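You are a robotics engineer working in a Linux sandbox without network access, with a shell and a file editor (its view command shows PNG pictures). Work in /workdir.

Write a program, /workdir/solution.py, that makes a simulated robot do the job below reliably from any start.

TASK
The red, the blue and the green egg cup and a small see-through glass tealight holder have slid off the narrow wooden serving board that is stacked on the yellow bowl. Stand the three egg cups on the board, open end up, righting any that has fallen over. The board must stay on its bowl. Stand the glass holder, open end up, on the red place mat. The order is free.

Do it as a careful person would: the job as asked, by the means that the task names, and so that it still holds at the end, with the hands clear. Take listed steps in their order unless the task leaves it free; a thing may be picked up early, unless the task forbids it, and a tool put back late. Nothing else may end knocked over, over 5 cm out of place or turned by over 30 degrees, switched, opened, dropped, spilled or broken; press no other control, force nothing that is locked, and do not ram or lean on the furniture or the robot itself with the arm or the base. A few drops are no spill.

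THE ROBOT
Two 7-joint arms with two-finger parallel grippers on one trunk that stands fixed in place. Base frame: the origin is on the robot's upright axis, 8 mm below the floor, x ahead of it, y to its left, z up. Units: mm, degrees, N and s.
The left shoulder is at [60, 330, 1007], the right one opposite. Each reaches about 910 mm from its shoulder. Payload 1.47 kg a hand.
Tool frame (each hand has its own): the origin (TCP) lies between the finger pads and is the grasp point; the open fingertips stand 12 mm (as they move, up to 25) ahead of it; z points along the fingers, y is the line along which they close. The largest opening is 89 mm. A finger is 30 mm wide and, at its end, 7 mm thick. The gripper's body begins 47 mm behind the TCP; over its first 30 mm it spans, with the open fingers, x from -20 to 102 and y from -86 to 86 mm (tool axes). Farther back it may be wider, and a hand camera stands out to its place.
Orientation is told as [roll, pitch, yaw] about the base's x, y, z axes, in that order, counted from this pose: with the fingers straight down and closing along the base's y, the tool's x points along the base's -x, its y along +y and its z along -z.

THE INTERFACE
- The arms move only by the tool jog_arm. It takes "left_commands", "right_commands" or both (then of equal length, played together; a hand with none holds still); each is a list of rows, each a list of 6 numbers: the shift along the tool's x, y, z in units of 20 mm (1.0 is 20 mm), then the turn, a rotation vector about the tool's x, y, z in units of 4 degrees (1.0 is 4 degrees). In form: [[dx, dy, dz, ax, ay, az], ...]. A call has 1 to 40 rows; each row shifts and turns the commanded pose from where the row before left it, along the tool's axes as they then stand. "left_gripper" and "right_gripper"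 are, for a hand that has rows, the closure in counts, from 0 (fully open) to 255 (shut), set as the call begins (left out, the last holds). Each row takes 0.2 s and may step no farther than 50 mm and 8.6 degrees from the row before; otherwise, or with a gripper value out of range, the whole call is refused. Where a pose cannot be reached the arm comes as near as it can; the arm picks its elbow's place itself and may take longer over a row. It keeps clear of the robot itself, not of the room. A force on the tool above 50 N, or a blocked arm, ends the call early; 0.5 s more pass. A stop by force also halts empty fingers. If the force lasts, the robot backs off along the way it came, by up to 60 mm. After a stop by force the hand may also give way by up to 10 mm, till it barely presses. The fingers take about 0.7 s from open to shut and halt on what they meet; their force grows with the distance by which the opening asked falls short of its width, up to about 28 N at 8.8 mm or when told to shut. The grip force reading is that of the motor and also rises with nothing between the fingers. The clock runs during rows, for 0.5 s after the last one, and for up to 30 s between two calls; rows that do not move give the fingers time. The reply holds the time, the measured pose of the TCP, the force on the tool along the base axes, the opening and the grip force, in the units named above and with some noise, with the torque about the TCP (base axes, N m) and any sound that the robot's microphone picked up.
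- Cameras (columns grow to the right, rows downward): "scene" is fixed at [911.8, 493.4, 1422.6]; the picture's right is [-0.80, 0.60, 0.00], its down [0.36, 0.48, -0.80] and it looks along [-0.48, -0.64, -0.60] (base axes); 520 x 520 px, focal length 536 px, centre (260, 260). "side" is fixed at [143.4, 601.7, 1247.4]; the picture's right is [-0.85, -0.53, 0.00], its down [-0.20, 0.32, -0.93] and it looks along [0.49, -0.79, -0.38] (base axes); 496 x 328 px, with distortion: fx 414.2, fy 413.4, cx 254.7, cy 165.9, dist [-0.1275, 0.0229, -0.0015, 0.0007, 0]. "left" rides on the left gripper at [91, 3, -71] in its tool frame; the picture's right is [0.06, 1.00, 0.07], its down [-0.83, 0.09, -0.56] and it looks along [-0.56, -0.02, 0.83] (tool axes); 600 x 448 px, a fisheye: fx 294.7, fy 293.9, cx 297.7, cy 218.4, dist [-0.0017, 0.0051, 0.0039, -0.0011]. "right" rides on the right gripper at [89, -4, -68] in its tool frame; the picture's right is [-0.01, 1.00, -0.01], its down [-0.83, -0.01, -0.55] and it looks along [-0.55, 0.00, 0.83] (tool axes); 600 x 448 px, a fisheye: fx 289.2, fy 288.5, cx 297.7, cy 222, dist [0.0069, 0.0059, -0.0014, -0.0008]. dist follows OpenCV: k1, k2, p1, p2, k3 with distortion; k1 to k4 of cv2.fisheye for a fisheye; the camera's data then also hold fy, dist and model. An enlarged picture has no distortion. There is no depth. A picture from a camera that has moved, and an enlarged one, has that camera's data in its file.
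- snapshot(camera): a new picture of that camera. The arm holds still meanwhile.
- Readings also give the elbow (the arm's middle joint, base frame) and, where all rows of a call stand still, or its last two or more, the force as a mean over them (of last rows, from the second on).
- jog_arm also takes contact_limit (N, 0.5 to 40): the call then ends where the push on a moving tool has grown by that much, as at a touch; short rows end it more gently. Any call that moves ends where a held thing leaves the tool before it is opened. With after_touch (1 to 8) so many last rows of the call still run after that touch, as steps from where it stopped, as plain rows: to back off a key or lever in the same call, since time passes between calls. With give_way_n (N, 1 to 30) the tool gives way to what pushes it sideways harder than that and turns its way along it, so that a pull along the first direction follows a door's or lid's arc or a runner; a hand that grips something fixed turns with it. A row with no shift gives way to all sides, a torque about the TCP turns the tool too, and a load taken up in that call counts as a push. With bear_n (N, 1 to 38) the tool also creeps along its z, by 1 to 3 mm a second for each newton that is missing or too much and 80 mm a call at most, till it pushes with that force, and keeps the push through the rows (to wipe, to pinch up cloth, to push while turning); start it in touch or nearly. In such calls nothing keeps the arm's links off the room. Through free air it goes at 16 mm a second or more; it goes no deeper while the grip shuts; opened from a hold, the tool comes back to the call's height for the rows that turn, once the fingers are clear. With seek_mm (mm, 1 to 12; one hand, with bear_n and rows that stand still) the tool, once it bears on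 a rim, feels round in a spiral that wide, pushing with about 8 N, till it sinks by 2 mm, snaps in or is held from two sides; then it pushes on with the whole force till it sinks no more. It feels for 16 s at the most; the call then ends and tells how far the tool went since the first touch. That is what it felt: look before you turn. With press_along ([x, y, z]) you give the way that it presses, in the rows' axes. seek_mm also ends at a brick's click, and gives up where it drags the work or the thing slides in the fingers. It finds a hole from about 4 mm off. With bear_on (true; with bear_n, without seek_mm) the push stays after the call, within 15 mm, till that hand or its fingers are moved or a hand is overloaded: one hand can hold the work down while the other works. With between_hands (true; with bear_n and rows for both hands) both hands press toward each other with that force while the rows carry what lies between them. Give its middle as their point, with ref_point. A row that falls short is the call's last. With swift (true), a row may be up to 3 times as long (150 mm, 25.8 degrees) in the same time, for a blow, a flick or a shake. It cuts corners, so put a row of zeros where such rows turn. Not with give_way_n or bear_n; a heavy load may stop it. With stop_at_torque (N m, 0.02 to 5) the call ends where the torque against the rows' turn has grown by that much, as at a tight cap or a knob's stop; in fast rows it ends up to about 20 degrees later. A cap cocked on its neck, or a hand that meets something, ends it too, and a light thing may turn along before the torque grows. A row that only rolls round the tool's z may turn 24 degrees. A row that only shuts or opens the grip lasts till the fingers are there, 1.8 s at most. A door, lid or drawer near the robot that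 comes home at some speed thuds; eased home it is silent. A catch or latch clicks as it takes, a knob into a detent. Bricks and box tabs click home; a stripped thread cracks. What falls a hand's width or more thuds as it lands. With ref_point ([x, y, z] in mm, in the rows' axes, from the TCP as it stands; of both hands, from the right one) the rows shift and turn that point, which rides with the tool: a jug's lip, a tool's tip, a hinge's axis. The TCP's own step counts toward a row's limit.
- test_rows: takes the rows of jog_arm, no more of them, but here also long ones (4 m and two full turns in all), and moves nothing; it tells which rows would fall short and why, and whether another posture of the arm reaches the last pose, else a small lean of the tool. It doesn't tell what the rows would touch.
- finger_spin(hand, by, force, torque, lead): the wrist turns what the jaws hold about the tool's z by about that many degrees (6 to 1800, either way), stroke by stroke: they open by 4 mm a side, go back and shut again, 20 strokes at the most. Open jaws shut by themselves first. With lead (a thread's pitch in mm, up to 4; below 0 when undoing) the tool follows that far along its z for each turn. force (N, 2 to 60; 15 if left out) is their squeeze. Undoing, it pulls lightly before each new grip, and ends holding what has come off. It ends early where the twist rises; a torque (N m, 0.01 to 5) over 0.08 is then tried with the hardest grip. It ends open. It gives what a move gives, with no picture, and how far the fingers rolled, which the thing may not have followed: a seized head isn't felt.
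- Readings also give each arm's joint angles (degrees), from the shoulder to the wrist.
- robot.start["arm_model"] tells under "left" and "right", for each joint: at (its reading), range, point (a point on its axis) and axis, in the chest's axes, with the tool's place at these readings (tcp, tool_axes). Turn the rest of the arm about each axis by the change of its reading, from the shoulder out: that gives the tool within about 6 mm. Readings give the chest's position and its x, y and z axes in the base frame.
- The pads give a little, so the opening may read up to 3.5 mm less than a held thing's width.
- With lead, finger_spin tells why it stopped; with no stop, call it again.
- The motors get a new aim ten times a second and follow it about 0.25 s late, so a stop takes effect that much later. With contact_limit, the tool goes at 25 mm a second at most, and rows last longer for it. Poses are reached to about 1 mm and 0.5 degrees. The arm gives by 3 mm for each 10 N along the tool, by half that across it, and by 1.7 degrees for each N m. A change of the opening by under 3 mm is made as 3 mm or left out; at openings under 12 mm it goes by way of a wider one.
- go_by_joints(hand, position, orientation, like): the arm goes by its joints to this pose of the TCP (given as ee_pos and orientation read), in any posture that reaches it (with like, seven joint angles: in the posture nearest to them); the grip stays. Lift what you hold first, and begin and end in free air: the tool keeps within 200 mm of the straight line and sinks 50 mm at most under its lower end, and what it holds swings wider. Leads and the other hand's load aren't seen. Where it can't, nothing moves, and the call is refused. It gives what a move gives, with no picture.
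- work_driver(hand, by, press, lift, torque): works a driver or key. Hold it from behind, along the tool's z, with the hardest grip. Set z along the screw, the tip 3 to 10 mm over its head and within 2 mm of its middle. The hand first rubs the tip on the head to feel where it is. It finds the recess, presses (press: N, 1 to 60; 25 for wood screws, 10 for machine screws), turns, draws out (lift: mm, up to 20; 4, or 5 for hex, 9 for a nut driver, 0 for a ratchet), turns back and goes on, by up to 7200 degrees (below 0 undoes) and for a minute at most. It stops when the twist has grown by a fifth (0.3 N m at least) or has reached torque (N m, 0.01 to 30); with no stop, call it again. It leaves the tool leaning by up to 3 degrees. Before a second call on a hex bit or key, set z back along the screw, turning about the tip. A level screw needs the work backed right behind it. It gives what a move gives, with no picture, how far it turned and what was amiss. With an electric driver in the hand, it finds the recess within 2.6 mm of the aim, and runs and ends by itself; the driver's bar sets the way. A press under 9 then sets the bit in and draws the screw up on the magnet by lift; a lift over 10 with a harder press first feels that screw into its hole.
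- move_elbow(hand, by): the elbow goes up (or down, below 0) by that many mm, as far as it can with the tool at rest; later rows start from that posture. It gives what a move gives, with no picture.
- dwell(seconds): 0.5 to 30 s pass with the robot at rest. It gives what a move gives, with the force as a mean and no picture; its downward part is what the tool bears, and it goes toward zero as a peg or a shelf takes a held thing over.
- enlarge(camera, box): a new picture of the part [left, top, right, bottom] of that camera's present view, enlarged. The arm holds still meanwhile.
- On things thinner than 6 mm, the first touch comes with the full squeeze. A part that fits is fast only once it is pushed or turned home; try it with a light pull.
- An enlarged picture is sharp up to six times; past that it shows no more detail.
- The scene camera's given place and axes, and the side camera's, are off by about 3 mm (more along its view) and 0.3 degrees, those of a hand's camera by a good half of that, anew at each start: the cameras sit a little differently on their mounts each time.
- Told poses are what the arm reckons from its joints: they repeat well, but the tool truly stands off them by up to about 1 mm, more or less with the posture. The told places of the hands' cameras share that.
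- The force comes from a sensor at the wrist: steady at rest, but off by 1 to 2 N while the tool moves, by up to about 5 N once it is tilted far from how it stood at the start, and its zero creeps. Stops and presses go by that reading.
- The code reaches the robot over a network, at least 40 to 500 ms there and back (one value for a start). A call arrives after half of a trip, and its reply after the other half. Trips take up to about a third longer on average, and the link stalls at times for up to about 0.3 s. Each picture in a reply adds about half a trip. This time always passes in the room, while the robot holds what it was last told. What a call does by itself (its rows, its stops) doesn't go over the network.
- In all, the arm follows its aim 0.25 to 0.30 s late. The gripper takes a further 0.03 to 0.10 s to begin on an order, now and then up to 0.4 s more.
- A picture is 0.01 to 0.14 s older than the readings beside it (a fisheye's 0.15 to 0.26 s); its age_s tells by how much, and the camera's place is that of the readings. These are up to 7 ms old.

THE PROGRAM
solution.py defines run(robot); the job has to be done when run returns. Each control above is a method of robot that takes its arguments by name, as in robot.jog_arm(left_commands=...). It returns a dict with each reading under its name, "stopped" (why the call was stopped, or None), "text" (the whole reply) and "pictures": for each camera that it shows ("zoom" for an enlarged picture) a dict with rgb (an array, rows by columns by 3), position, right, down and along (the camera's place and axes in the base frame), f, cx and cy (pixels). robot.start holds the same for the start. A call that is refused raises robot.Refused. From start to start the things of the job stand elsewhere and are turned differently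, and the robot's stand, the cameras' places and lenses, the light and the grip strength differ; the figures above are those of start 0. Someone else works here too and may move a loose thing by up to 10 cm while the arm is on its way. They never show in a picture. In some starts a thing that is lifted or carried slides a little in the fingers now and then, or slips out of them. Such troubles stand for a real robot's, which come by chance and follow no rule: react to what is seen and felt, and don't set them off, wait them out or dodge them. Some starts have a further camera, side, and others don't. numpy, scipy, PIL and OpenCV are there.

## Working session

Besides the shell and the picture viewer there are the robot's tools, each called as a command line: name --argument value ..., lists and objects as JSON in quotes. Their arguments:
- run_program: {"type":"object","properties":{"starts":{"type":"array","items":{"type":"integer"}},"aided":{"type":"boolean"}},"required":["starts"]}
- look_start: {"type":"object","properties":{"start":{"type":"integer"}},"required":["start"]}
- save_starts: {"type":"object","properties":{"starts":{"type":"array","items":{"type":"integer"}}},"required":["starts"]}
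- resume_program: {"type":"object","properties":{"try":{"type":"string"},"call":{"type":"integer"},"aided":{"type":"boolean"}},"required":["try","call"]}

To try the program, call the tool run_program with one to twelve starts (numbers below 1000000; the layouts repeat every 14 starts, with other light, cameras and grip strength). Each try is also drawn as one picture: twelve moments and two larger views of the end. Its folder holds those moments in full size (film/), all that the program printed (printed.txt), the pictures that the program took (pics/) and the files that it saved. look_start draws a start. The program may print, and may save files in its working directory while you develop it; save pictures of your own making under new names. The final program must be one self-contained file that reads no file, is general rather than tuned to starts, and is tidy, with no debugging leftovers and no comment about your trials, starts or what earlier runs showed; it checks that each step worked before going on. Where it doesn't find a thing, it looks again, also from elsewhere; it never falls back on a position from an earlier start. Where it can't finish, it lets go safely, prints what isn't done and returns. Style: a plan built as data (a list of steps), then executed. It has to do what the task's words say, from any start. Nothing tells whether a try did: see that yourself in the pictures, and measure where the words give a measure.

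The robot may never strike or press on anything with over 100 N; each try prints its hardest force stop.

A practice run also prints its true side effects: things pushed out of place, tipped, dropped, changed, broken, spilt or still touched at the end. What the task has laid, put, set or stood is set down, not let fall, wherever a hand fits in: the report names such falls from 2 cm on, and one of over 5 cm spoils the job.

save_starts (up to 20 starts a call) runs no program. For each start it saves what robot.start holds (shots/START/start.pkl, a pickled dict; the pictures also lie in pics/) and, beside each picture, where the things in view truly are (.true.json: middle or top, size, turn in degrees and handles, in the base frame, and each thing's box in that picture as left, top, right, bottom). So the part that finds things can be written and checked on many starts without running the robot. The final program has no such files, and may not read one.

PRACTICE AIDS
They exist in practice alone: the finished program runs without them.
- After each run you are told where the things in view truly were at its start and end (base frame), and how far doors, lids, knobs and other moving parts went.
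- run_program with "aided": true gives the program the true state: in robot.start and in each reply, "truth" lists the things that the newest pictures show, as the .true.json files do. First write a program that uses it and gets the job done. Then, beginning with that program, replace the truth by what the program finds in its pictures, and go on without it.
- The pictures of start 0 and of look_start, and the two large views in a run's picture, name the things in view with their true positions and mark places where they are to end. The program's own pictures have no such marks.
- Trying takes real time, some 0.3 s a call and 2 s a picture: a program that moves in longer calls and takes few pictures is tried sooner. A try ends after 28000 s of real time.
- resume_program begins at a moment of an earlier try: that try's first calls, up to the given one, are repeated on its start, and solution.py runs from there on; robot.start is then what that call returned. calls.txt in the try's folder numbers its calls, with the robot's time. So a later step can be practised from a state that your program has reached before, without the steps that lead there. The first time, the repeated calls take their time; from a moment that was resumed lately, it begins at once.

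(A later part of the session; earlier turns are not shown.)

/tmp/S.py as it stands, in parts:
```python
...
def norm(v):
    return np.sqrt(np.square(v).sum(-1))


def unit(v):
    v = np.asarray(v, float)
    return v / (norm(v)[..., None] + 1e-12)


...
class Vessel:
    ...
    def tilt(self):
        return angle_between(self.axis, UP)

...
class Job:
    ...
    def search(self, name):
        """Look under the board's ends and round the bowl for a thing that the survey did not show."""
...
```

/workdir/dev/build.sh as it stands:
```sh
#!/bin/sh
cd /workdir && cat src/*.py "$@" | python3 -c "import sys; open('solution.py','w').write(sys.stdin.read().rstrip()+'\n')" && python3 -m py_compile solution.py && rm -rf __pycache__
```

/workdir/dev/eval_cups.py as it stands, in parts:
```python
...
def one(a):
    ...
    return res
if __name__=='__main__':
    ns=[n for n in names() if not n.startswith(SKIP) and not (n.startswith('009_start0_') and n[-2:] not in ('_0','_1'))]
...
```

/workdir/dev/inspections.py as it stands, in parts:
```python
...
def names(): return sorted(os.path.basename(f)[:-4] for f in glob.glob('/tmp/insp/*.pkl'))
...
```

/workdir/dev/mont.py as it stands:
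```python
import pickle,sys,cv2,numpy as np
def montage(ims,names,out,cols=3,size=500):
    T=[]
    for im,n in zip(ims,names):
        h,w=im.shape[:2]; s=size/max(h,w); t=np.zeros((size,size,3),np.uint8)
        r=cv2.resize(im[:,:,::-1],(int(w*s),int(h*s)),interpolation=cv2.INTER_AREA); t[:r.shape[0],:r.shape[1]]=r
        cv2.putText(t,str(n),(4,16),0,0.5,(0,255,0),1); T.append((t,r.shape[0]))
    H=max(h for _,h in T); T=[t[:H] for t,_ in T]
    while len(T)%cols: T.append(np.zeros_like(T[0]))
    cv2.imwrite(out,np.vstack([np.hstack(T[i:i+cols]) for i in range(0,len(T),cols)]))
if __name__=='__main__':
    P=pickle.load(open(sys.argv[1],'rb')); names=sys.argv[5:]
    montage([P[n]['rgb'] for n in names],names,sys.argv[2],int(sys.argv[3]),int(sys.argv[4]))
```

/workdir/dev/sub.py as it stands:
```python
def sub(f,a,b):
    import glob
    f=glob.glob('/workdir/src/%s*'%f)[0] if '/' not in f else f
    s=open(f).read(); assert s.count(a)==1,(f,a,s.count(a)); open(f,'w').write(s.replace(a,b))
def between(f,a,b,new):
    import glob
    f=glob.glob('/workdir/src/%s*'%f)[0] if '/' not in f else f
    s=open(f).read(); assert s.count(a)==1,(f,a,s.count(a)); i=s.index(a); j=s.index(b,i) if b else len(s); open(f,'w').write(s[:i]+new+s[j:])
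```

```bash
ps aux | grep eval_cups | head -4 | cut -c1-120; cat /tmp/ev_cups.txt | tail -70
```

```text
agent    12765  0.0  0.0   4320  2672 ?        S    09:43   0:00 grep eval_cups
multiprocessing.pool.RemoteTraceback: 
"""
Traceback (most recent call last):
  File "/workdir/dev/eval_cups.py", line 9, in one
    views,T,colours,scene=bare(name,sat); res=[]
                          ~~~~^^^^^^^^^^
  File "/workdir/dev/surveys.py", line 41, in bare
    sc=pickle.load(open(f,'rb'))[1]
                   ~~~~^^^^^^^^
FileNotFoundError: [Errno 2] No such file or directory: '/tmp/sv/bare/017_start423_10_1.0.pkl'
"""

The above exception was the direct cause of the following exception:

Traceback (most recent call last):
  File "/workdir/dev/eval_cups.py", line 26, in <module>
    with Pool(2) as p: res=sum(p.map(one,jobs,1),[])
                               ~~~~~^^^^^^^^^^^^
FileNotFoundError: [Errno 2] No such file or directory: '/tmp/sv/bare/017_start423_10_1.0.pkl'
```

```bash
cd /workdir && PYTHONPATH=dev python3 - <<'EOF'
from sub import *
between('dev/eval_cups.py',"if __name__=='__main__':",None,'''def safe(a):
    try: return one(a)
    except Exception as e: print(a,repr(e),flush=True); return []
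if __name__=='__main__':
    ns=[n for n in names() if n.startswith(('013','018','019','020','021'))]
    ns=[n for n in ns if n.endswith('_0')]+[n for n in ns if n.endswith('_1')][::3]
    if sys.argv[1:]: ns=[n for n in names() if n.startswith(tuple(sys.argv[1:]))]
    jobs=[(n,(1.0,1.0,0.7)[i%3] if n[:3]<'021' else 1.0) for i,n in enumerate(ns[::-1])]; count=0
    with Pool(2) as p:
        for res in p.imap_unordered(safe,jobs):
            for n,s,k,m,e,t,f in res:
                count+=1
                if m<.55 or e>7 or t>12 or f[0]>.3: print(count,n,s,k,'match %.2f err %.0f tilt %.0f false %.2f'%(m,e,t,f[0]),np.array(f[1]) if f[0]>.3 else '',flush=True)
    print('done',count)
''')
EOF
export OMP_NUM_THREADS=1 OPENBLAS_NUM_THREADS=1; nohup nice python3 dev/eval_cups.py > /tmp/ev_cups.txt 2>&1 &
cd /workdir; dev/build.sh dev/debug.py
```

```text
(no output)
```

run_program --starts '[610,1058,1006,1041,90217,1087,204,1055]' --aided true

```text
start 610: the program ran to its end; ended at 310 s after 129 calls; force stops 0; side effects: none; picture: runs/029_start610/film.png
truly, at the start (base frame, mm): egg cup middle [636.0, 313.0, 769.0], turned -169.0 degrees; serving board middle [651.0, 34.0, 832.0], turned 104.0 degrees; egg cup middle [598.0, 560.0, 769.0], turned 31.0 degrees; egg cup middle [648.0, 216.0, 769.0], turned -85.0 degrees; tealight holder middle [552.0, -102.0, 777.0], turned -73.0 degrees; place mat middle [708.0, -364.0, 749.0], its own corners [[514.0, -164.0, 749.0], [572.0, -608.0, 749.0], [902.0, -564.0, 749.0], [844.0, -121.0, 749.0]], 100% lying open; enamel bowl middle [653.0, 33.0, 789.0], turned -75.0 degrees
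truly, at the end (base frame, mm): egg cup middle [651.0, 35.0, 855.0], turned 97.0 degrees; serving board middle [651.0, 34.0, 832.0], turned 104.0 degrees; egg cup middle [661.0, -19.0, 855.0], turned -8.0 degrees; egg cup middle [637.0, 87.0, 855.0], turned -81.0 degrees; tealight holder middle [678.0, -325.0, 778.0], turned -94.0 degrees; place mat middle [708.0, -364.0, 749.0], its own corners [[514.0, -164.0, 749.0], [572.0, -608.0, 749.0], [902.0, -564.0, 749.0], [844.0, -121.0, 749.0]], 100% lying open; lighter button middle [725.0, 451.0, 773.0], slid to -0.0 (shut 0.0, open 5.0); gas lighter middle [734.0, 415.0, 759.0], turned -76.0 degrees
truly, parts that move: coffee mill crank turns from 0 (shut) to 360 (open) degrees: -0 at the start, -0 to -0 on the way, -0 at the end; coffee mill drawer slides from 0 (shut) to 85 (open) mm: 0 at the start, 0 to 0 on the way, 0 at the end; lighter button slides from 0 (shut) to 5 (open) mm: -0 at the start, -0 to -0 on the way, -0 at the end; kitchen scale tare button slides from 0 (shut) to 2 (open) mm: -0 at the start, -0 to -0 on the way, -0 at the end

start 1058: the program ran to its end; ended at 405 s after 155 calls; force stops 0; side effects: none; picture: runs/029_start1058/film.png
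truly, at the start (base frame, mm): egg cup middle [636.0, 313.0, 769.0], turned -169.0 degrees; serving board middle [651.0, 34.0, 832.0], turned 104.0 degrees; egg cup middle [598.0, 560.0, 769.0], turned 31.0 degrees; egg cup middle [648.0, 216.0, 769.0], turned -85.0 degrees; tealight holder middle [552.0, -102.0, 777.0], turned -73.0 degrees; place mat middle [708.0, -364.0, 749.0], its own corners [[514.0, -164.0, 749.0], [572.0, -608.0, 749.0], [902.0, -564.0, 749.0], [844.0, -121.0, 749.0]], 100% lying open; enamel bowl middle [653.0, 33.0, 789.0], turned -75.0 degrees
truly, at the end (base frame, mm): egg cup middle [651.0, 32.0, 855.0], turned 97.0 degrees; serving board middle [651.0, 34.0, 832.0], turned 104.0 degrees; egg cup middle [661.0, -22.0, 855.0], turned -35.0 degrees; egg cup middle [637.0, 85.0, 855.0], turned 109.0 degrees; tealight holder middle [685.0, -379.0, 778.0], turned -109.0 degrees; place mat middle [708.0, -364.0, 749.0], its own corners [[514.0, -164.0, 749.0], [572.0, -608.0, 749.0], [902.0, -564.0, 749.0], [844.0, -121.0, 749.0]], 100% lying open; lighter button middle [725.0, 451.0, 773.0], slid to -0.0 (shut 0.0, open 5.0); gas lighter middle [734.0, 415.0, 759.0], turned -76.0 degrees; stoneware mug middle [779.0, 605.0, 788.0], turned -90.0 degrees
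truly, parts that move: coffee mill crank turns from 0 (shut) to 360 (open) degrees: -0 at the start, -0 to -0 on the way, -0 at the end; coffee mill drawer slides from 0 (shut) to 85 (open) mm: 0 at the start, 0 to 0 on the way, 0 at the end; lighter button slides from 0 (shut) to 5 (open) mm: -0 at the start, -0 to -0 on the way, -0 at the end; kitchen scale tare button slides from 0 (shut) to 2 (open) mm: -0 at the start, -0 to -0 on the way, -0 at the end
Setback: the blue one is not where it was expected.

start 1006: the program ran to its end; ended at 393 s after 150 calls; force stops 0; side effects: none; picture: runs/029_start1006/film.png
truly, at the start (base frame, mm): egg cup middle [603.0, 423.0, 778.0], turned 136.0 degrees; serving board middle [601.0, -28.0, 841.0], turned -100.0 degrees; egg cup middle [484.0, 247.0, 778.0], turned 31.0 degrees; egg cup middle [618.0, 69.0, 778.0], turned 77.0 degrees; tealight holder middle [457.0, -41.0, 786.0], turned 168.0 degrees; place mat middle [624.0, -436.0, 758.0], its own corners [[447.0, -220.0, 758.0], [468.0, -667.0, 758.0], [800.0, -651.0, 758.0], [780.0, -205.0, 758.0]], 100% lying open; enamel bowl middle [596.0, -31.0, 797.0], turned -99.0 degrees
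truly, at the end (base frame, mm): egg cup middle [602.0, -30.0, 865.0], turned 27.0 degrees; serving board middle [601.0, -28.0, 841.0], turned -100.0 degrees; egg cup middle [592.0, -86.0, 865.0], turned 1.0 degrees; egg cup middle [611.0, 22.0, 865.0], turned 87.0 degrees; tealight holder middle [630.0, -462.0, 787.0], turned 120.0 degrees; place mat middle [624.0, -436.0, 758.0], its own corners [[447.0, -220.0, 758.0], [468.0, -667.0, 758.0], [800.0, -651.0, 758.0], [780.0, -205.0, 758.0]], 100% lying open; lighter button middle [758.0, 371.0, 782.0], slid to -0.0 (shut 0.0, open 5.0)
truly, parts that move: coffee mill crank turns from 0 (shut) to 360 (open) degrees: -0 at the start, -0 to -0 on the way, -0 at the end; coffee mill drawer slides from 0 (shut) to 85 (open) mm: 0 at the start, 0 to 0 on the way, 0 at the end; lighter button slides from 0 (shut) to 5 (open) mm: -0 at the start, -0 to -0 on the way, -0 at the end; kitchen scale tare button slides from 0 (shut) to 2 (open) mm: -0 at the start, -0 to -0 on the way, -0 at the end

start 1041: the program ran to its end; ended at 305 s after 129 calls; force stops 0; side effects: none; picture: runs/029_start1041/film.png
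truly, at the start (base frame, mm): egg cup middle [528.0, 133.0, 775.0], turned -55.0 degrees; serving board middle [602.0, -106.0, 838.0], turned 96.0 degrees; egg cup middle [595.0, 226.0, 775.0], turned -40.0 degrees; egg cup middle [658.0, 273.0, 775.0], turned -174.0 degrees; tealight holder middle [472.0, -225.0, 783.0], turned -107.0 degrees; place mat middle [575.0, -521.0, 755.0], its own corners [[423.0, -287.0, 755.0], [394.0, -733.0, 755.0], [727.0, -754.0, 755.0], [755.0, -308.0, 755.0]], 100% lying open; enamel bowl middle [601.0, -101.0, 794.0], turned -84.0 degrees
truly, at the end (base frame, mm): egg cup middle [605.0, -154.0, 861.0], turned -62.0 degrees; serving board middle [602.0, -106.0, 838.0], turned 96.0 degrees; egg cup middle [595.0, -45.0, 861.0], turned -92.0 degrees; egg cup middle [602.0, -98.0, 861.0], turned 89.0 degrees; tealight holder middle [578.0, -552.0, 784.0], turned -150.0 degrees; place mat middle [575.0, -521.0, 755.0], its own corners [[423.0, -287.0, 755.0], [394.0, -733.0, 755.0], [727.0, -754.0, 755.0], [755.0, -308.0, 755.0]], 100% lying open; lighter button middle [763.0, 363.0, 779.0], slid to -0.0 (shut 0.0, open 5.0); gas lighter middle [770.0, 327.0, 765.0], turned -79.0 degrees
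truly, parts that move: coffee mill crank turns from 0 (shut) to 360 (open) degrees: -0 at the start, -0 to -0 on the way, -0 at the end; coffee mill drawer slides from 0 (shut) to 85 (open) mm: 0 at the start, 0 to 0 on the way, 0 at the end; lighter button slides from 0 (shut) to 5 (open) mm: -0 at the start, -0 to -0 on the way, -0 at the end; kitchen scale tare button slides from 0 (shut) to 2 (open) mm: -0 at the start, -0 to -0 on the way, -0 at the end

start 90217: the program ran to its end; ended at 529 s after 224 calls; force stops 0; side effects: none; picture: runs/029_start90217/film.png
truly, at the start (base frame, mm): egg cup middle [493.0, 187.0, 773.0], turned -122.0 degrees; serving board middle [618.0, 72.0, 836.0], turned -73.0 degrees; egg cup middle [502.0, 616.0, 773.0], turned 20.0 degrees; egg cup middle [667.0, 271.0, 772.0], turned 29.0 degrees; tealight holder middle [523.0, -93.0, 782.0], turned -84.0 degrees; place mat middle [695.0, -348.0, 753.0], its own corners [[494.0, -154.0, 754.0], [566.0, -596.0, 754.0], [895.0, -542.0, 754.0], [823.0, -101.0, 754.0]], 100% lying open; enamel bowl middle [622.0, 71.0, 793.0], turned -83.0 degrees; lighter button middle [671.0, 473.0, 778.0], slid to -0.0 (shut 0.0, open 5.0); gas lighter middle [690.0, 441.0, 764.0], turned -58.0 degrees; coffee mill crank middle [840.0, 144.0, 937.0], turned to -0.0 degrees (shut 0.0, open 360.0)
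truly, at the end (base frame, mm): egg cup middle [618.0, 70.0, 860.0], turned 170.0 degrees; serving board middle [618.0, 72.0, 836.0], turned -73.0 degrees; egg cup middle [637.0, 16.0, 860.0], turned -50.0 degrees; egg cup middle [601.0, 123.0, 860.0], turned 101.0 degrees; tealight holder middle [666.0, -319.0, 783.0], turned -100.0 degrees; place mat middle [695.0, -348.0, 753.0], its own corners [[494.0, -154.0, 754.0], [566.0, -596.0, 754.0], [895.0, -542.0, 754.0], [823.0, -101.0, 754.0]], 100% lying open; lighter button middle [671.0, 473.0, 778.0], slid to -0.0 (shut 0.0, open 5.0); gas lighter middle [690.0, 441.0, 764.0], turned -58.0 degrees
truly, parts that move: lighter button slides from 0 (shut) to 5 (open) mm: -0 at the start, -0 to -0 on the way, -0 at the end; coffee mill crank turns from 0 (shut) to 360 (open) degrees: -0 at the start, -0 to -0 on the way, 0 at the end; coffee mill drawer slides from 0 (shut) to 85 (open) mm: 0 at the start, 0 to 0 on the way, 0 at the end; kitchen scale tare button slides from 0 (shut) to 2 (open) mm: -0 at the start, -0 to -0 on the way, -0 at the end
Setback: the left arm stopped in row 5 (left hand): the held thing left the tool.
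Setback: the left arm stopped in row 5 (left hand): the held thing left the tool.

start 1087: the program ran to its end; ended at 496 s after 203 calls; force stops 0; side effects: none; picture: runs/029_start1087/film.png
truly, at the start (base frame, mm): egg cup middle [690.0, 221.0, 775.0], turned -173.0 degrees; serving board middle [597.0, 38.0, 838.0], turned 121.0 degrees; egg cup middle [507.0, 208.0, 775.0], turned 10.0 degrees; egg cup middle [620.0, 204.0, 775.0], turned -88.0 degrees; tealight holder middle [553.0, -102.0, 783.0], turned 170.0 degrees; place mat middle [647.0, -379.0, 755.0], its own corners [[464.0, -168.0, 755.0], [497.0, -614.0, 755.0], [829.0, -589.0, 755.0], [796.0, -144.0, 755.0]], 100% lying open; enamel bowl middle [597.0, 33.0, 794.0], turned -87.0 degrees; coffee mill crank middle [822.0, 73.0, 938.0], turned to -0.0 degrees (shut 0.0, open 360.0)
truly, at the end (base frame, mm): egg cup middle [600.0, 36.0, 862.0], turned 114.0 degrees; serving board middle [597.0, 38.0, 838.0], turned 121.0 degrees; egg cup middle [571.0, 83.0, 862.0], turned -38.0 degrees; egg cup middle [628.0, -12.0, 862.0], turned -96.0 degrees; tealight holder middle [649.0, -385.0, 784.0], turned 141.0 degrees; place mat middle [647.0, -379.0, 755.0], its own corners [[464.0, -168.0, 755.0], [497.0, -614.0, 755.0], [829.0, -589.0, 755.0], [796.0, -144.0, 755.0]], 100% lying open; coffee mill crank middle [822.0, 73.0, 938.0], turned to -0.0 degrees (shut 0.0, open 360.0); enamel bowl middle [597.0, 33.0, 794.0], turned -87.0 degrees; coffee mill middle [835.0, 123.0, 830.0], turned -104.0 degrees; coffee mill drawer middle [822.0, 126.0, 781.0], slid to 0.0 (shut 0.0, open 85.0); teaspoon middle [813.0, 364.0, 758.0], turned -107.0 degrees; lighter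 button middle [678.0, 452.0, 779.0], slid to -0.0 (shut 0.0, open 5.0)
truly, parts that move: coffee mill crank turns from 0 (shut) to 360 (open) degrees: -0 at the start, -0 to -0 on the way, -0 at the end; coffee mill drawer slides from 0 (shut) to 85 (open) mm: 0 at the start, 0 to 0 on the way, 0 at the end; lighter button slides from 0 (shut) to 5 (open) mm: -0 at the start, -0 to -0 on the way, -0 at the end
Setback: the blue one is not in the fingers.
Setback: the left arm fell short.
Setback: the left arm fell short.
Setback: the left arm fell short.
Setback: the left arm fell short.
Setback: the left arm fell short.
Not done: the last look over the table, which would confirm how things stand.

start 204: the program ran to its end; ended at 328 s after 129 calls; force stops 0; side effects: none; picture: runs/029_start204/film.png
truly, at the start (base frame, mm): egg cup middle [636.0, 313.0, 769.0], turned -169.0 degrees; serving board middle [651.0, 34.0, 832.0], turned 104.0 degrees; egg cup middle [598.0, 560.0, 769.0], turned 31.0 degrees; egg cup middle [648.0, 216.0, 769.0], turned -85.0 degrees; tealight holder middle [552.0, -102.0, 777.0], turned -73.0 degrees; place mat middle [708.0, -364.0, 749.0], its own corners [[514.0, -164.0, 749.0], [572.0, -608.0, 749.0], [902.0, -564.0, 749.0], [844.0, -121.0, 749.0]], 100% lying open
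truly, at the end (base frame, mm): egg cup middle [650.0, 33.0, 855.0], turned 97.0 degrees; serving board middle [651.0, 34.0, 832.0], turned 104.0 degrees; egg cup middle [659.0, -23.0, 855.0], turned -20.0 degrees; egg cup middle [638.0, 85.0, 855.0], turned -97.0 degrees; tealight holder middle [683.0, -353.0, 778.0], turned -105.0 degrees; place mat middle [708.0, -364.0, 749.0], its own corners [[514.0, -164.0, 749.0], [572.0, -608.0, 749.0], [902.0, -564.0, 749.0], [844.0, -121.0, 749.0]], 100% lying open; lighter button middle [725.0, 451.0, 773.0], slid to -0.0 (shut 0.0, open 5.0); gas lighter middle [734.0, 415.0, 759.0], turned -76.0 degrees
truly, parts that move: coffee mill crank turns from 0 (shut) to 360 (open) degrees: -0 at the start, -0 to -0 on the way, -0 at the end; coffee mill drawer slides from 0 (shut) to 85 (open) mm: 0 at the start, 0 to 0 on the way, 0 at the end; lighter button slides from 0 (shut) to 5 (open) mm: -0 at the start, -0 to -0 on the way, -0 at the end; kitchen scale tare button slides from 0 (shut) to 2 (open) mm: -0 at the start, -0 to -0 on the way, -0 at the end

start 1055: the program ran to its end; ended at 336 s after 135 calls; force stops 0; side effects: none; picture: runs/029_start1055/film.png
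truly, at the start (base frame, mm): egg cup middle [528.0, 133.0, 775.0], turned -55.0 degrees; serving board middle [602.0, -106.0, 838.0], turned 96.0 degrees; egg cup middle [595.0, 226.0, 775.0], turned -40.0 degrees; egg cup middle [658.0, 273.0, 775.0], turned -174.0 degrees; tealight holder middle [472.0, -225.0, 783.0], turned -107.0 degrees; place mat middle [575.0, -521.0, 755.0], its own corners [[423.0, -287.0, 755.0], [394.0, -733.0, 755.0], [727.0, -754.0, 755.0], [755.0, -308.0, 755.0]], 100% lying open; enamel bowl middle [601.0, -101.0, 794.0], turned -84.0 degrees
truly, at the end (base frame, mm): egg cup middle [607.0, -158.0, 861.0], turned -61.0 degrees; serving board middle [602.0, -106.0, 838.0], turned 96.0 degrees; egg cup middle [596.0, -49.0, 861.0], turned -91.0 degrees; egg cup middle [602.0, -105.0, 861.0], turned 89.0 degrees; tealight holder middle [576.0, -564.0, 784.0], turned -144.0 degrees; place mat middle [575.0, -521.0, 755.0], its own corners [[423.0, -287.0, 755.0], [394.0, -733.0, 755.0], [727.0, -754.0, 755.0], [755.0, -308.0, 755.0]], 100% lying open; lighter button middle [763.0, 363.0, 779.0], slid to -0.0 (shut 0.0, open 5.0)
truly, parts that move: coffee mill crank turns from 0 (shut) to 360 (open) degrees: -0 at the start, -0 to -0 on the way, -0 at the end; coffee mill drawer slides from 0 (shut) to 85 (open) mm: 0 at the start, 0 to 0 on the way, 0 at the end; lighter button slides from 0 (shut) to 5 (open) mm: -0 at the start, -0 to -0 on the way, -0 at the end; kitchen scale tare button slides from 0 (shut) to 2 (open) mm: -0 at the start, -0 to -0 on the way, -0 at the end
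```

```bash
cd /workdir; tail -42 runs/029_start1087/log.txt | cut -c1-330; echo; grep -B5 -A4 "not in the fingers" runs/029_start1087/log.txt | cut -c1-200; echo ======; grep -B7 -A4 SETBACK runs/029_start90217/log.txt | cut -c1-210; python3 dev/moves.py 029; cat /tmp/ev_cups.txt
```

```text
#89 t234 inspect blue
    at [507.8 209.9 775.9] tilt0 err [0.8 1.9 0.9] tilt 0
#95 t242 pick blue
    p[506.9 211.3 792.3] h-60 t20 r0 w45+19 held[-4.0  0.0 16.0] [ 0.3  0.0 -0.9] gap23.9 top98 cpu5
    at [507.9 210.0 775.9] tilt0 err [0.9 2.0 0.9] tilt 0
    gripped 30.9 [0.1, -0.1, 0.0] [49.4, 14.9, -36.3, 137.3, 57.1, 27.3, -95.5]
  SETBACK the blue one is not in the fingers [506.8 211.9 792.7] 30.9 [49.4, 14.9, -36.3, 137.3, 57.1, 27.3, -95.5]
    gripped 63.6 [0.1, -0.1, 0.0] [49.4, 14.9, -36.3, 137.3, 57.1, 27.3, -95.5]
    release dz 0.4
#102 t269 survey
    table 754.1 board [597.7  39.8 840.7] 121.2 | red [629 -11 862] 0 | blue [502 108 779] 14 | green [601  37 862] 0 | glass [ 648 -384  785] 0 cpu18
#119 t297 inspect blue
    at [502.2 107.5 776.0] tilt0 err [ 1.2 -0.5  1.0] tilt 0
#125 t332 pick blue
    p[489.0 107.5 799.8] h-0 t65 r0 w45+19 held[-16.0   0.0  22.0] [ 0.9  0.0 -0.4] gap9.3 top73 cpu7
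    at [502.1 109.0 776.0] tilt0 err [1.1 1.0 1.0] tilt 0
    gripped 44.5 [-0.7, -0.8, 0.9] [-69.5, -69.0, 122.2, 153.2, 20.5, -37.8, 68.2]
    opening 44.5
#131 t363 put blue
    load [-16.5   0.0  21.5] [ 0.9  0.0 -0.4] tilt0 err [-0.2 -0.3 -0.3] tilt 1
    p[562.2  91.9 886.6] h-44 t65 r0 w45+19 held[-16.5   0.0  21.5] [ 0.9  0.0 -0.4] gap23.8 top186 cpu0
    load [-17.0   0.0  22.4] [ 0.9  0.0 -0.4] tilt0 err [ 0.1 -0.9 -0.1] tilt 1
    board red ['0.81', '0.96'] green ['0.28', '0.32']
   #139 stop: stopped in row 21 (left hand): the force on the tool changed by as much as was asked; the  [561.4, 91.7, 886.5] [0.3, -0.8, 1.4] 44.5
    release dz 0.0
    at [572.4  84.0 862.6] tilt0 err [1.4 1.0 0.6] tilt 0
#142 t391 survey
   #155 ['left hand out of reach, approached as far as the arm can: row 5 (row 5: the arm is stretched; short by 4.0 mm and 0.0 degrees)'] [-154.8, -58.4, 96.1, 28.1, -97.1, -88.9, 163.7]
  SETBACK the left arm fell short
#155 t416 survey
   #167 ['left hand out of reach, approached as far as the arm can: row 6 (row 6: the arm is stretched; short by 17.0 mm and 1.0 degrees)'] [-153.5, -57.7, 101.3, 26.6, -101.6, -89.2, 165.0]
  SETBACK the left arm fell short
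#167 t436 survey
   #179 ['left hand out of reach, approached as far as the arm can: row 5 (row 5: the arm is stretched; short by 15.0 mm and 1.0 degrees)'] [-153.9, -56.6, 107.6, 25.8, -107.1, -85.7, 165.3]
  SETBACK the left arm fell short
#179 t455 survey
   #191 ['left hand out of reach, approached as far as the arm can: row 6 (row 6: the arm is stretched; short by 25.0 mm and 1.0 degrees)'] [-155.8, -57.3, 102.2, 26.9, -102.9, -88.6, 164.9]
  SETBACK the left arm fell short
#191 t475 survey
   #203 ['left hand out of reach, approached as far as the arm can: row 6 (row 6: the arm is stretched; short by 31.0 mm and 2.0 degrees)'] [-154.5, -57.0, 109.3, 23.0, -108.0, -87.3, 167.4]
  SETBACK the left arm fell short
end #203 t495 cpu115

    at [507.8 209.9 775.9] tilt0 err [0.8 1.9 0.9] tilt 0
#95 t242 pick blue
    p[506.9 211.3 792.3] h-60 t20 r0 w45+19 held[-4.0  0.0 16.0] [ 0.3  0.0 -0.9] gap23.9 top98 cpu5
    at [507.9 210.0 775.9] tilt0 err [0.9 2.0 0.9] tilt 0
    gripped 30.9 [0.1, -0.1, 0.0] [49.4, 14.9, -36.3, 137.3, 57.1, 27.3, -95.5]
  SETBACK the blue one is not in the fingers [506.8 211.9 792.7] 30.9 [49.4, 14.9, -36.3, 137.3, 57.1, 27.3, -95.5]
    gripped 63.6 [0.1, -0.1, 0.0] [49.4, 14.9, -36.3, 137.3, 57.1, 27.3, -95.5]
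    release dz 0.4
#102 t269 survey
    table 754.1 board [597.7  39.8 840.7] 121.2 | red [629 -11 862] 0 | blue [502 108 779] 14 | green [601  37 862] 0 | glass [ 648 -384  785] 0 cpu18
======
    at [665.8 270.5 773.1] tilt86 err [-1.2 -0.5  1.1] tilt 88
    gripped 40.1 [-0.3, 0.5, -0.1] [21.0, 35.9, -26.4, 105.8, 62.7, 45.0, 71.7]
    opening 40.1
#104 t258 put red
    load [-9.7  0.0 22.6] [ 0.9  0.0 -0.4] tilt94 err [-0.7 -0.8  1.1] tilt 89
    p[588.1 133.8 878.5] h-43 t66 r0 w43+19 held[-9.7  0.0 22.6] [ 0.9  0.0 -0.4] gap17.1 top180 cpu0
   #107 stop: stopped in row 5 (left hand): the held thing left the tool; the commanded pose is now the  [656.2, 287.2, 896.8] [0.0, 0.5, 0.0] 30.0
  SETBACK the left arm stopped in row 5 (left hand): the held thing left the tool [656.2 287.2 896.8] 30.0 [23.9, 24.7, -31.4, 104.7, 50.4, 53.1, 83.8]
    release dz 108.9
#109 t267 survey
    table 752.7 board [616.1  71.4 839.3] 106.9 | red [727 210 773] 86 | blue [635  17 860] 0 | green [616  69 860] 0 | glass [ 666 -318  783] 0 cpu17
#126 t292 inspect red
--
    at [566.8 348.1 773.1] tilt86 err [-2.2  0.1  1.1] tilt 88
    gripped 40.1 [-0.3, 0.1, 0.4] [29.8, 48.1, -45.0, 90.5, 34.5, 77.7, -9.2]
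    opening 40.1
#159 t395 put red
    load [-8.2  0.0 35.0] [ 0.8  0.0 -0.6] tilt75 err [-5.2 -1.0  6.6] tilt 46
    p[579.2 134.3 887.3] h-28 t55 r0 w44+19 held[-8.2  0.0 35.0] [ 0.8  0.0 -0.6] gap17.8 top189 cpu0
   #162 stop: stopped in row 5 (left hand): the held thing left the tool; the commanded pose is now the  [581.2, 353.2, 905.3] [-0.1, -0.3, 0.0] 30.0
  SETBACK the left arm stopped in row 5 (left hand): the held thing left the tool [581.2 353.2 905.3] 30.0 [31.1, 39.0, -49.6, 84.5, 28.7, 90.5, -6.0]
    release dz 118.9
#164 t404 survey
    table 752.7 board [616.3  70.8 839.3] 107.0 | red [516 325 773] 86 | blue [635  16 860] 0 | green [616  68 860] 0 | glass [ 665 -318  783] 0 cpu16
#181 t428 inspect red
029_start1058 #51-54 ('pick', 'blue') egg cup [598.0, 560.0, 769.0] 0 -> [590.0, 611.0, 769.0] 0 52
029_start1087 #98-105 ('survey',) egg cup [507.0, 208.0, 775.0] 0 -> [501.0, 108.0, 775.0] 0 100
9 020_start502_1 0.7 green match 0.71 err 3 tilt 12 false 0.02 
22 018_start440_1 1.0 red match 0.83 err 1 tilt 0 false 0.34 [702.0 521.0 767.0]
44 021_start610_0 1.0 blue match 0.67 err 4 tilt 180 false 0.00 
74 020_start464_0 1.0 blue match 0.67 err 6 tilt 14 false 0.00 
77 019_start464_0 1.0 blue match 0.66 err 6 tilt 15 false 0.00 
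104 019_start436_0 1.0 blue match 0.75 err 3 tilt 12 false 0.00 
done 165
```

```bash
cd /workdir && cat > dev/slides.py <<'EOF'
import sys; sys.path.insert(0,'/workdir/dev')
from data import *
def vec(s): return np.array(list(map(float,s.split())))
def purchase(c,a):
    if abs(a[1])>.7: return 99
    h=np.linspace(7,21,8)[:,None]; x,z=(c[::2]+h*unit(a)[::2]).T
    return np.minimum(15-abs(x),23.5-z).max()
n=0
for f in sorted(glob.glob('runs/*/log.txt')):
    for m in re.finditer(r'pick (red|blue|green)\n(.*?)(?=\n#\d+ t\d+ (inspect|survey))',open(f).read(),re.S):
        b=m.group(2); g=re.search(r'w(\d+)\+\d+ held\[(.*?)\] \[(.*?)\]',b)
        if not g or 'gripped' not in b: continue
        n+=1; c0,a0=vec(g[2]),vec(g[3]); L=[(vec(x),vec(y),t1,t2) for x,y,t1,t2 in re.findall(r'load \[(.*?)\] \[(.*?)\] tilt(\d+).*?tilt (\d+)',b)]
        lost=re.search(r'SETBACK.*(left the tool|not in the fingers)',b); gr=re.search(r'gripped (\S+)',b)[1]; op=re.search(r'opening (\S+)',b)
        if lost or any(norm(c-c0)>6 for c,*_ in L):
            print(f[5:-8],m[1],'w',g[1],gr,op and op[1],c0[::2],'p%.0f'%purchase(c0,a0),*['-> %s p%.0f %s/%s'%((c-c0)[::2],purchase(c,a),t1,t2) for c,a,t1,t2 in L[:3]],'LOST '+lost[1] if lost else '')
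print(n)
EOF
python3 dev/slides.py | cut -c1-210
```

```text
010_start0 red w 42 40.8 41.2 [-8.0 22.0] p99 -> [ 1.8 12.8] p99 66/70 -> [ 1.2 15.4] p99 90/91 -> [ 0.3 16.4] p99 90/91 
010_start14 red w 40 41.1 41.1 [ 0.0 26.0] p99 -> [-4.7 -1.5] p99 78/80 -> [-6.6  0.0] p99 90/92 -> [-6.8 -0.1] p99 90/92 
010_start14 red w 42 40.0 40.0 [-12.0  20.0] p10 -> [0.0 0.0] p10 86/88 -> [2.3 1.9] p9 0/10 -> [-1.7  8.4] p4 0/10 
013_start61 blue w 43 39.6 39.6 [-2.0 16.0] p15 -> [-1.7  0.4] p15 0/0 -> [-1.1 -7.8] p15 0/1 -> [-1.0 -7.9] p15 0/1 
013_start61 red w 43 39.6 39.6 [ 0.0 16.0] p15 -> [-0.1  1.7] p15 0/2 -> [-0.3 -7.9] p15 0/1 -> [ 0.0 -8.0] p15 0/1 
013_start64 red w 43 41.9 41.9 [ 2.0 16.0] p15 -> [0.3 0.3] p15 0/0 -> [-1.0  1.8] p14 0/0 -> [-9.1  6.6] p7 0/0 
013_start66 red w 43 39.5 39.5 [-12.0  26.0] p10 -> [-0.2  5.0] p4 92/88 -> [-0.5  5.1] p4 0/5 -> [-1.3  6.0] p4 6/4 
013_start67 red w 44 42.8 42.8 [-6.0 24.0] p8 -> [-0.3  2.9] p7 89/84 -> [-2.6  6.1] p6 0/11 -> [-3.3  6.5] p6 0/11 
013_start68 red w 42 43.2 43.2 [ 0.0 16.0] p5 -> [ 2.4 -1.5] p6 180/180 -> [-3.2  6.1] p0 79/79 -> [-3.2  6.2] p-0 86/87 
013_start69 green w 43 38.9 38.9 [-2.0 16.0] p15 -> [-1.4 -1.1] p15 0/1 -> [ -0.9 -10.6] p15 0/2 -> [ -0.1 -11.3] p15 0/2 
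013_start71 red w 43 40.0 40.0 [-10.0  22.0] p10 -> [5.0 3.4] p5 87/88 -> [5.4 3.9] p5 0/0 -> [5.4 3.7] p5 0/0 
017_start426 red w 43 29.5 None [ 0.0 34.0] p10 LOST not in the fingers
017_start432 red w 45 40.8 40.8 [-12.0  18.0] p12 -> [0.8 4.8] p8 87/87 LOST left the tool
017_start432 red w 45 41.6 41.6 [-12.0  18.0] p12 -> [-2.0  5.9] p8 86/87 -> [-4.4  6.4] p8 0/3 
018_start436 red w 46 42.4 42.4 [-12.0  28.0] p8 -> [-2.3  4.0] p2 97/85 -> [-4.5  7.3] p-2 0/12 
018_start437 red w 43 42.9 42.9 [-4.0 16.0] p15 -> [-7.6  7.1] p12 6/0 -> [-0.6  3.6] p15 5/6 -> [-0.9  3.6] p15 0/1 
018_start438 blue w 44 41.2 41.2 [ 4.0 16.0] p15 -> [-2.1  5.0] p13 0/0 -> [-3.4  6.1] p12 0/0 
019_start444 green w 43 39.2 39.2 [-2.0 16.0] p15 -> [-0.5  2.5] p15 0/1 -> [0.7 7.3] p14 8/6 -> [0.3 7.5] p13 0/2 
019_start444 red w 43 39.6 39.6 [-10.0  28.0] p8 -> [ 9.1 15.1] p-9 93/83 -> [13.4 10.4] p-4 6/13 -> [11.6 13.3] p-5 0/7 
019_start445 green w 43 29.6 None [-2.0 16.0] p15 LOST not in the fingers
019_start450 blue w 45 43.3 41.1 [-2.0 16.0] p15 -> [-2.7 23.8] p4 0/2 -> [-2.9 21.0] p7 0/1 
019_start454 red w 44 30.8 None [ 0.0 34.0] p10 LOST not in the fingers
020_start505 red w 44 39.5 39.5 [ 0.0 24.0] p10 -> [-1.8  1.1] p8 86/88 -> [-6.1  2.6] p6 6/5 -> [-6.1  2.6] p6 0/2 
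020_start507 red w 43 42.7 42.7 [-4.0 16.0] p15 -> [-5.3  4.2] p14 6/1 -> [-7.0  5.0] p13 0/6 
020_start508 green w 44 43.5 43.5 [ 0.0 16.0] p15 -> [-4.3  7.0] p11 0/1 -> [-2.9  5.8] p12 0/1 
020_start508 red w 44 41.1 41.1 [-10.0  18.0] p11 -> [2.2 3.8] p8 87/88 -> [3.7 9.4] p4 0/10 -> [ 3.0 10.1] p3 0/10 
029_start1055 blue w 44 40.0 40.0 [ 0.0 16.0] p15 -> [1.1 0.5] p14 0/0 -> [-0.2 -6.1] p15 0/0 -> [ 0.2 -6.5] p15 0/0 
029_start1087 blue w 45 30.9 None [-4.0 16.0] p15 LOST not in the fingers
029_start90217 blue w 43 42.0 42.0 [ 0.0 16.0] p15 -> [0.4 1.4] p15 0/1 -> [-2.4 -5.5] p13 1/0 -> [-1.0 -6.3] p14 0/1 
029_start90217 red w 43 40.1 40.1 [-10.0  22.0] p10 -> [0.3 0.6] p8 94/89 LOST left the tool
029_start90217 red w 44 40.1 40.1 [-10.0  18.0] p11 -> [ 1.8 17.0] p1 75/46 LOST left the tool
219
```

```bash
cd /workdir && sed -n 140,156p runs/029_start1087/calls.txt | tr '\n' ';'; cat > solution.py <<'EOF'
def run(robot):
    r = robot.dwell(seconds=0.5)
    for h in ("left", "right"):
        print(h, r[h + "_ee_pos"], r[h + "_orientation"], r[h + "_joint angles"], r[h + "_elbow"], r["time"])
    for h in ("left", "right"):
        try:
            q = robot.go_by_joints(hand=h, position=r[h + "_ee_pos"], orientation=r[h + "_orientation"], like=[0, 0, 0, 90, 0, 90, 0])
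            print(q["stopped"], q[h + "_ee_pos"], q[h + "_joint angles"], q[h + "_elbow"], q["time"], q["text"][:150])
        except robot.Refused as e:
            print("refused", e)
EOF
```

```text
140 388.2 s jog_arm;141 391.1 s jog_arm;142 391.4 s enlarge;143 396.2 s jog_arm;144 398.8 s jog_arm;145 399.0 s snapshot;146 401.5 s jog_arm;147 401.8 s snapshot;148 404.5 s jog_arm;149 404.7 s snapshot;150 407.4 s jog_arm;151 407.7 s snapshot;152 410.2 s jog_arm;153 412.9 s jog_arm;154 413.1 s snapshot;155 415.6 s jog_arm;156 418.6 s jog_arm;
```

resume_program --try "029_start1087" --call 143 --aided true

```text
start 1087: the program ran to its end; ended at 404 s after 3 calls; force stops 0; side effects: none; picture: runs/030_start1087/film.png
truly, at the start (base frame, mm): egg cup middle [690.0, 221.0, 775.0], turned -173.0 degrees; serving board middle [597.0, 38.0, 838.0], turned 121.0 degrees; egg cup middle [507.0, 208.0, 775.0], turned 10.0 degrees; egg cup middle [620.0, 204.0, 775.0], turned -88.0 degrees; tealight holder middle [553.0, -102.0, 783.0], turned 170.0 degrees; place mat middle [647.0, -379.0, 755.0], its own corners [[464.0, -168.0, 755.0], [497.0, -614.0, 755.0], [829.0, -589.0, 755.0], [796.0, -144.0, 755.0]], 100% lying open; enamel bowl middle [597.0, 33.0, 794.0], turned -87.0 degrees; coffee mill crank middle [822.0, 73.0, 938.0], turned to -0.0 degrees (shut 0.0, open 360.0)
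truly, at the end (base frame, mm): egg cup middle [600.0, 36.0, 862.0], turned 114.0 degrees; serving board middle [597.0, 38.0, 838.0], turned 121.0 degrees; egg cup middle [571.0, 83.0, 862.0], turned -38.0 degrees; egg cup middle [628.0, -12.0, 862.0], turned -96.0 degrees; tealight holder middle [649.0, -385.0, 784.0], turned 141.0 degrees; place mat middle [647.0, -379.0, 755.0], its own corners [[464.0, -168.0, 755.0], [497.0, -614.0, 755.0], [829.0, -589.0, 755.0], [796.0, -144.0, 755.0]], 100% lying open; lighter button middle [678.0, 452.0, 779.0], slid to -0.0 (shut 0.0, open 5.0); gas lighter middle [688.0, 416.0, 765.0], turned -75.0 degrees; stoneware mug middle [769.0, 592.0, 794.0], turned -135.0 degrees
truly, parts that move: coffee mill crank turns from 0 (shut) to 360 (open) degrees: -0 at the start, -0 to -0 on the way, -0 at the end; coffee mill drawer slides from 0 (shut) to 85 (open) mm: 0 at the start, 0 to 0 on the way, 0 at the end; lighter button slides from 0 (shut) to 5 (open) mm: -0 at the start, -0 to -0 on the way, -0 at the end
left [452.1, 489.6, 1076.9] [22.0, 27.8, -142.7] [-125.1, -28.3, 64.2, 114.1, -119.4, -71.8, 134.5] [167.1, 260.0, 1275.9] 397.4
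right [448.7, -464.0, 1092.2] [-21.9, 22.7, 147.6] [-34.8, -31.9, 4.9, 134.9, 28.7, 56.6, -13.9] [-28.0, -263.0, 1283.0] 397.4
None [452.3, 489.7, 1076.8] [-44.5, -33.4, 12.3, 139.9, 36.1, 48.5, -19.0] [-17.0, 239.0, 1280.0] 402.5 time: 402.5
left_ee_pos: [452.3, 489.7, 1076.8]
left_orientation: [21.9, 27.9, -142.6]
left_contact_force: [-0.6, -0.4, 0.8]
left_wrist_torque: [0.06,
None [448.7, -464.0, 1092.1] [-42.9, -32.4, 11.1, 134.5, 33.1, 58.7, -17.3] [-16.1, -245.1, 1282.0] 403.6 time: 403.6
left_ee_pos: [452.2, 489.6, 1076.9]
left_orientation: [21.9, 28.0, -142.6]
left_contact_force: [-0.3, -0.5, 0.5]
left_wrist_torque: [0.06,
```

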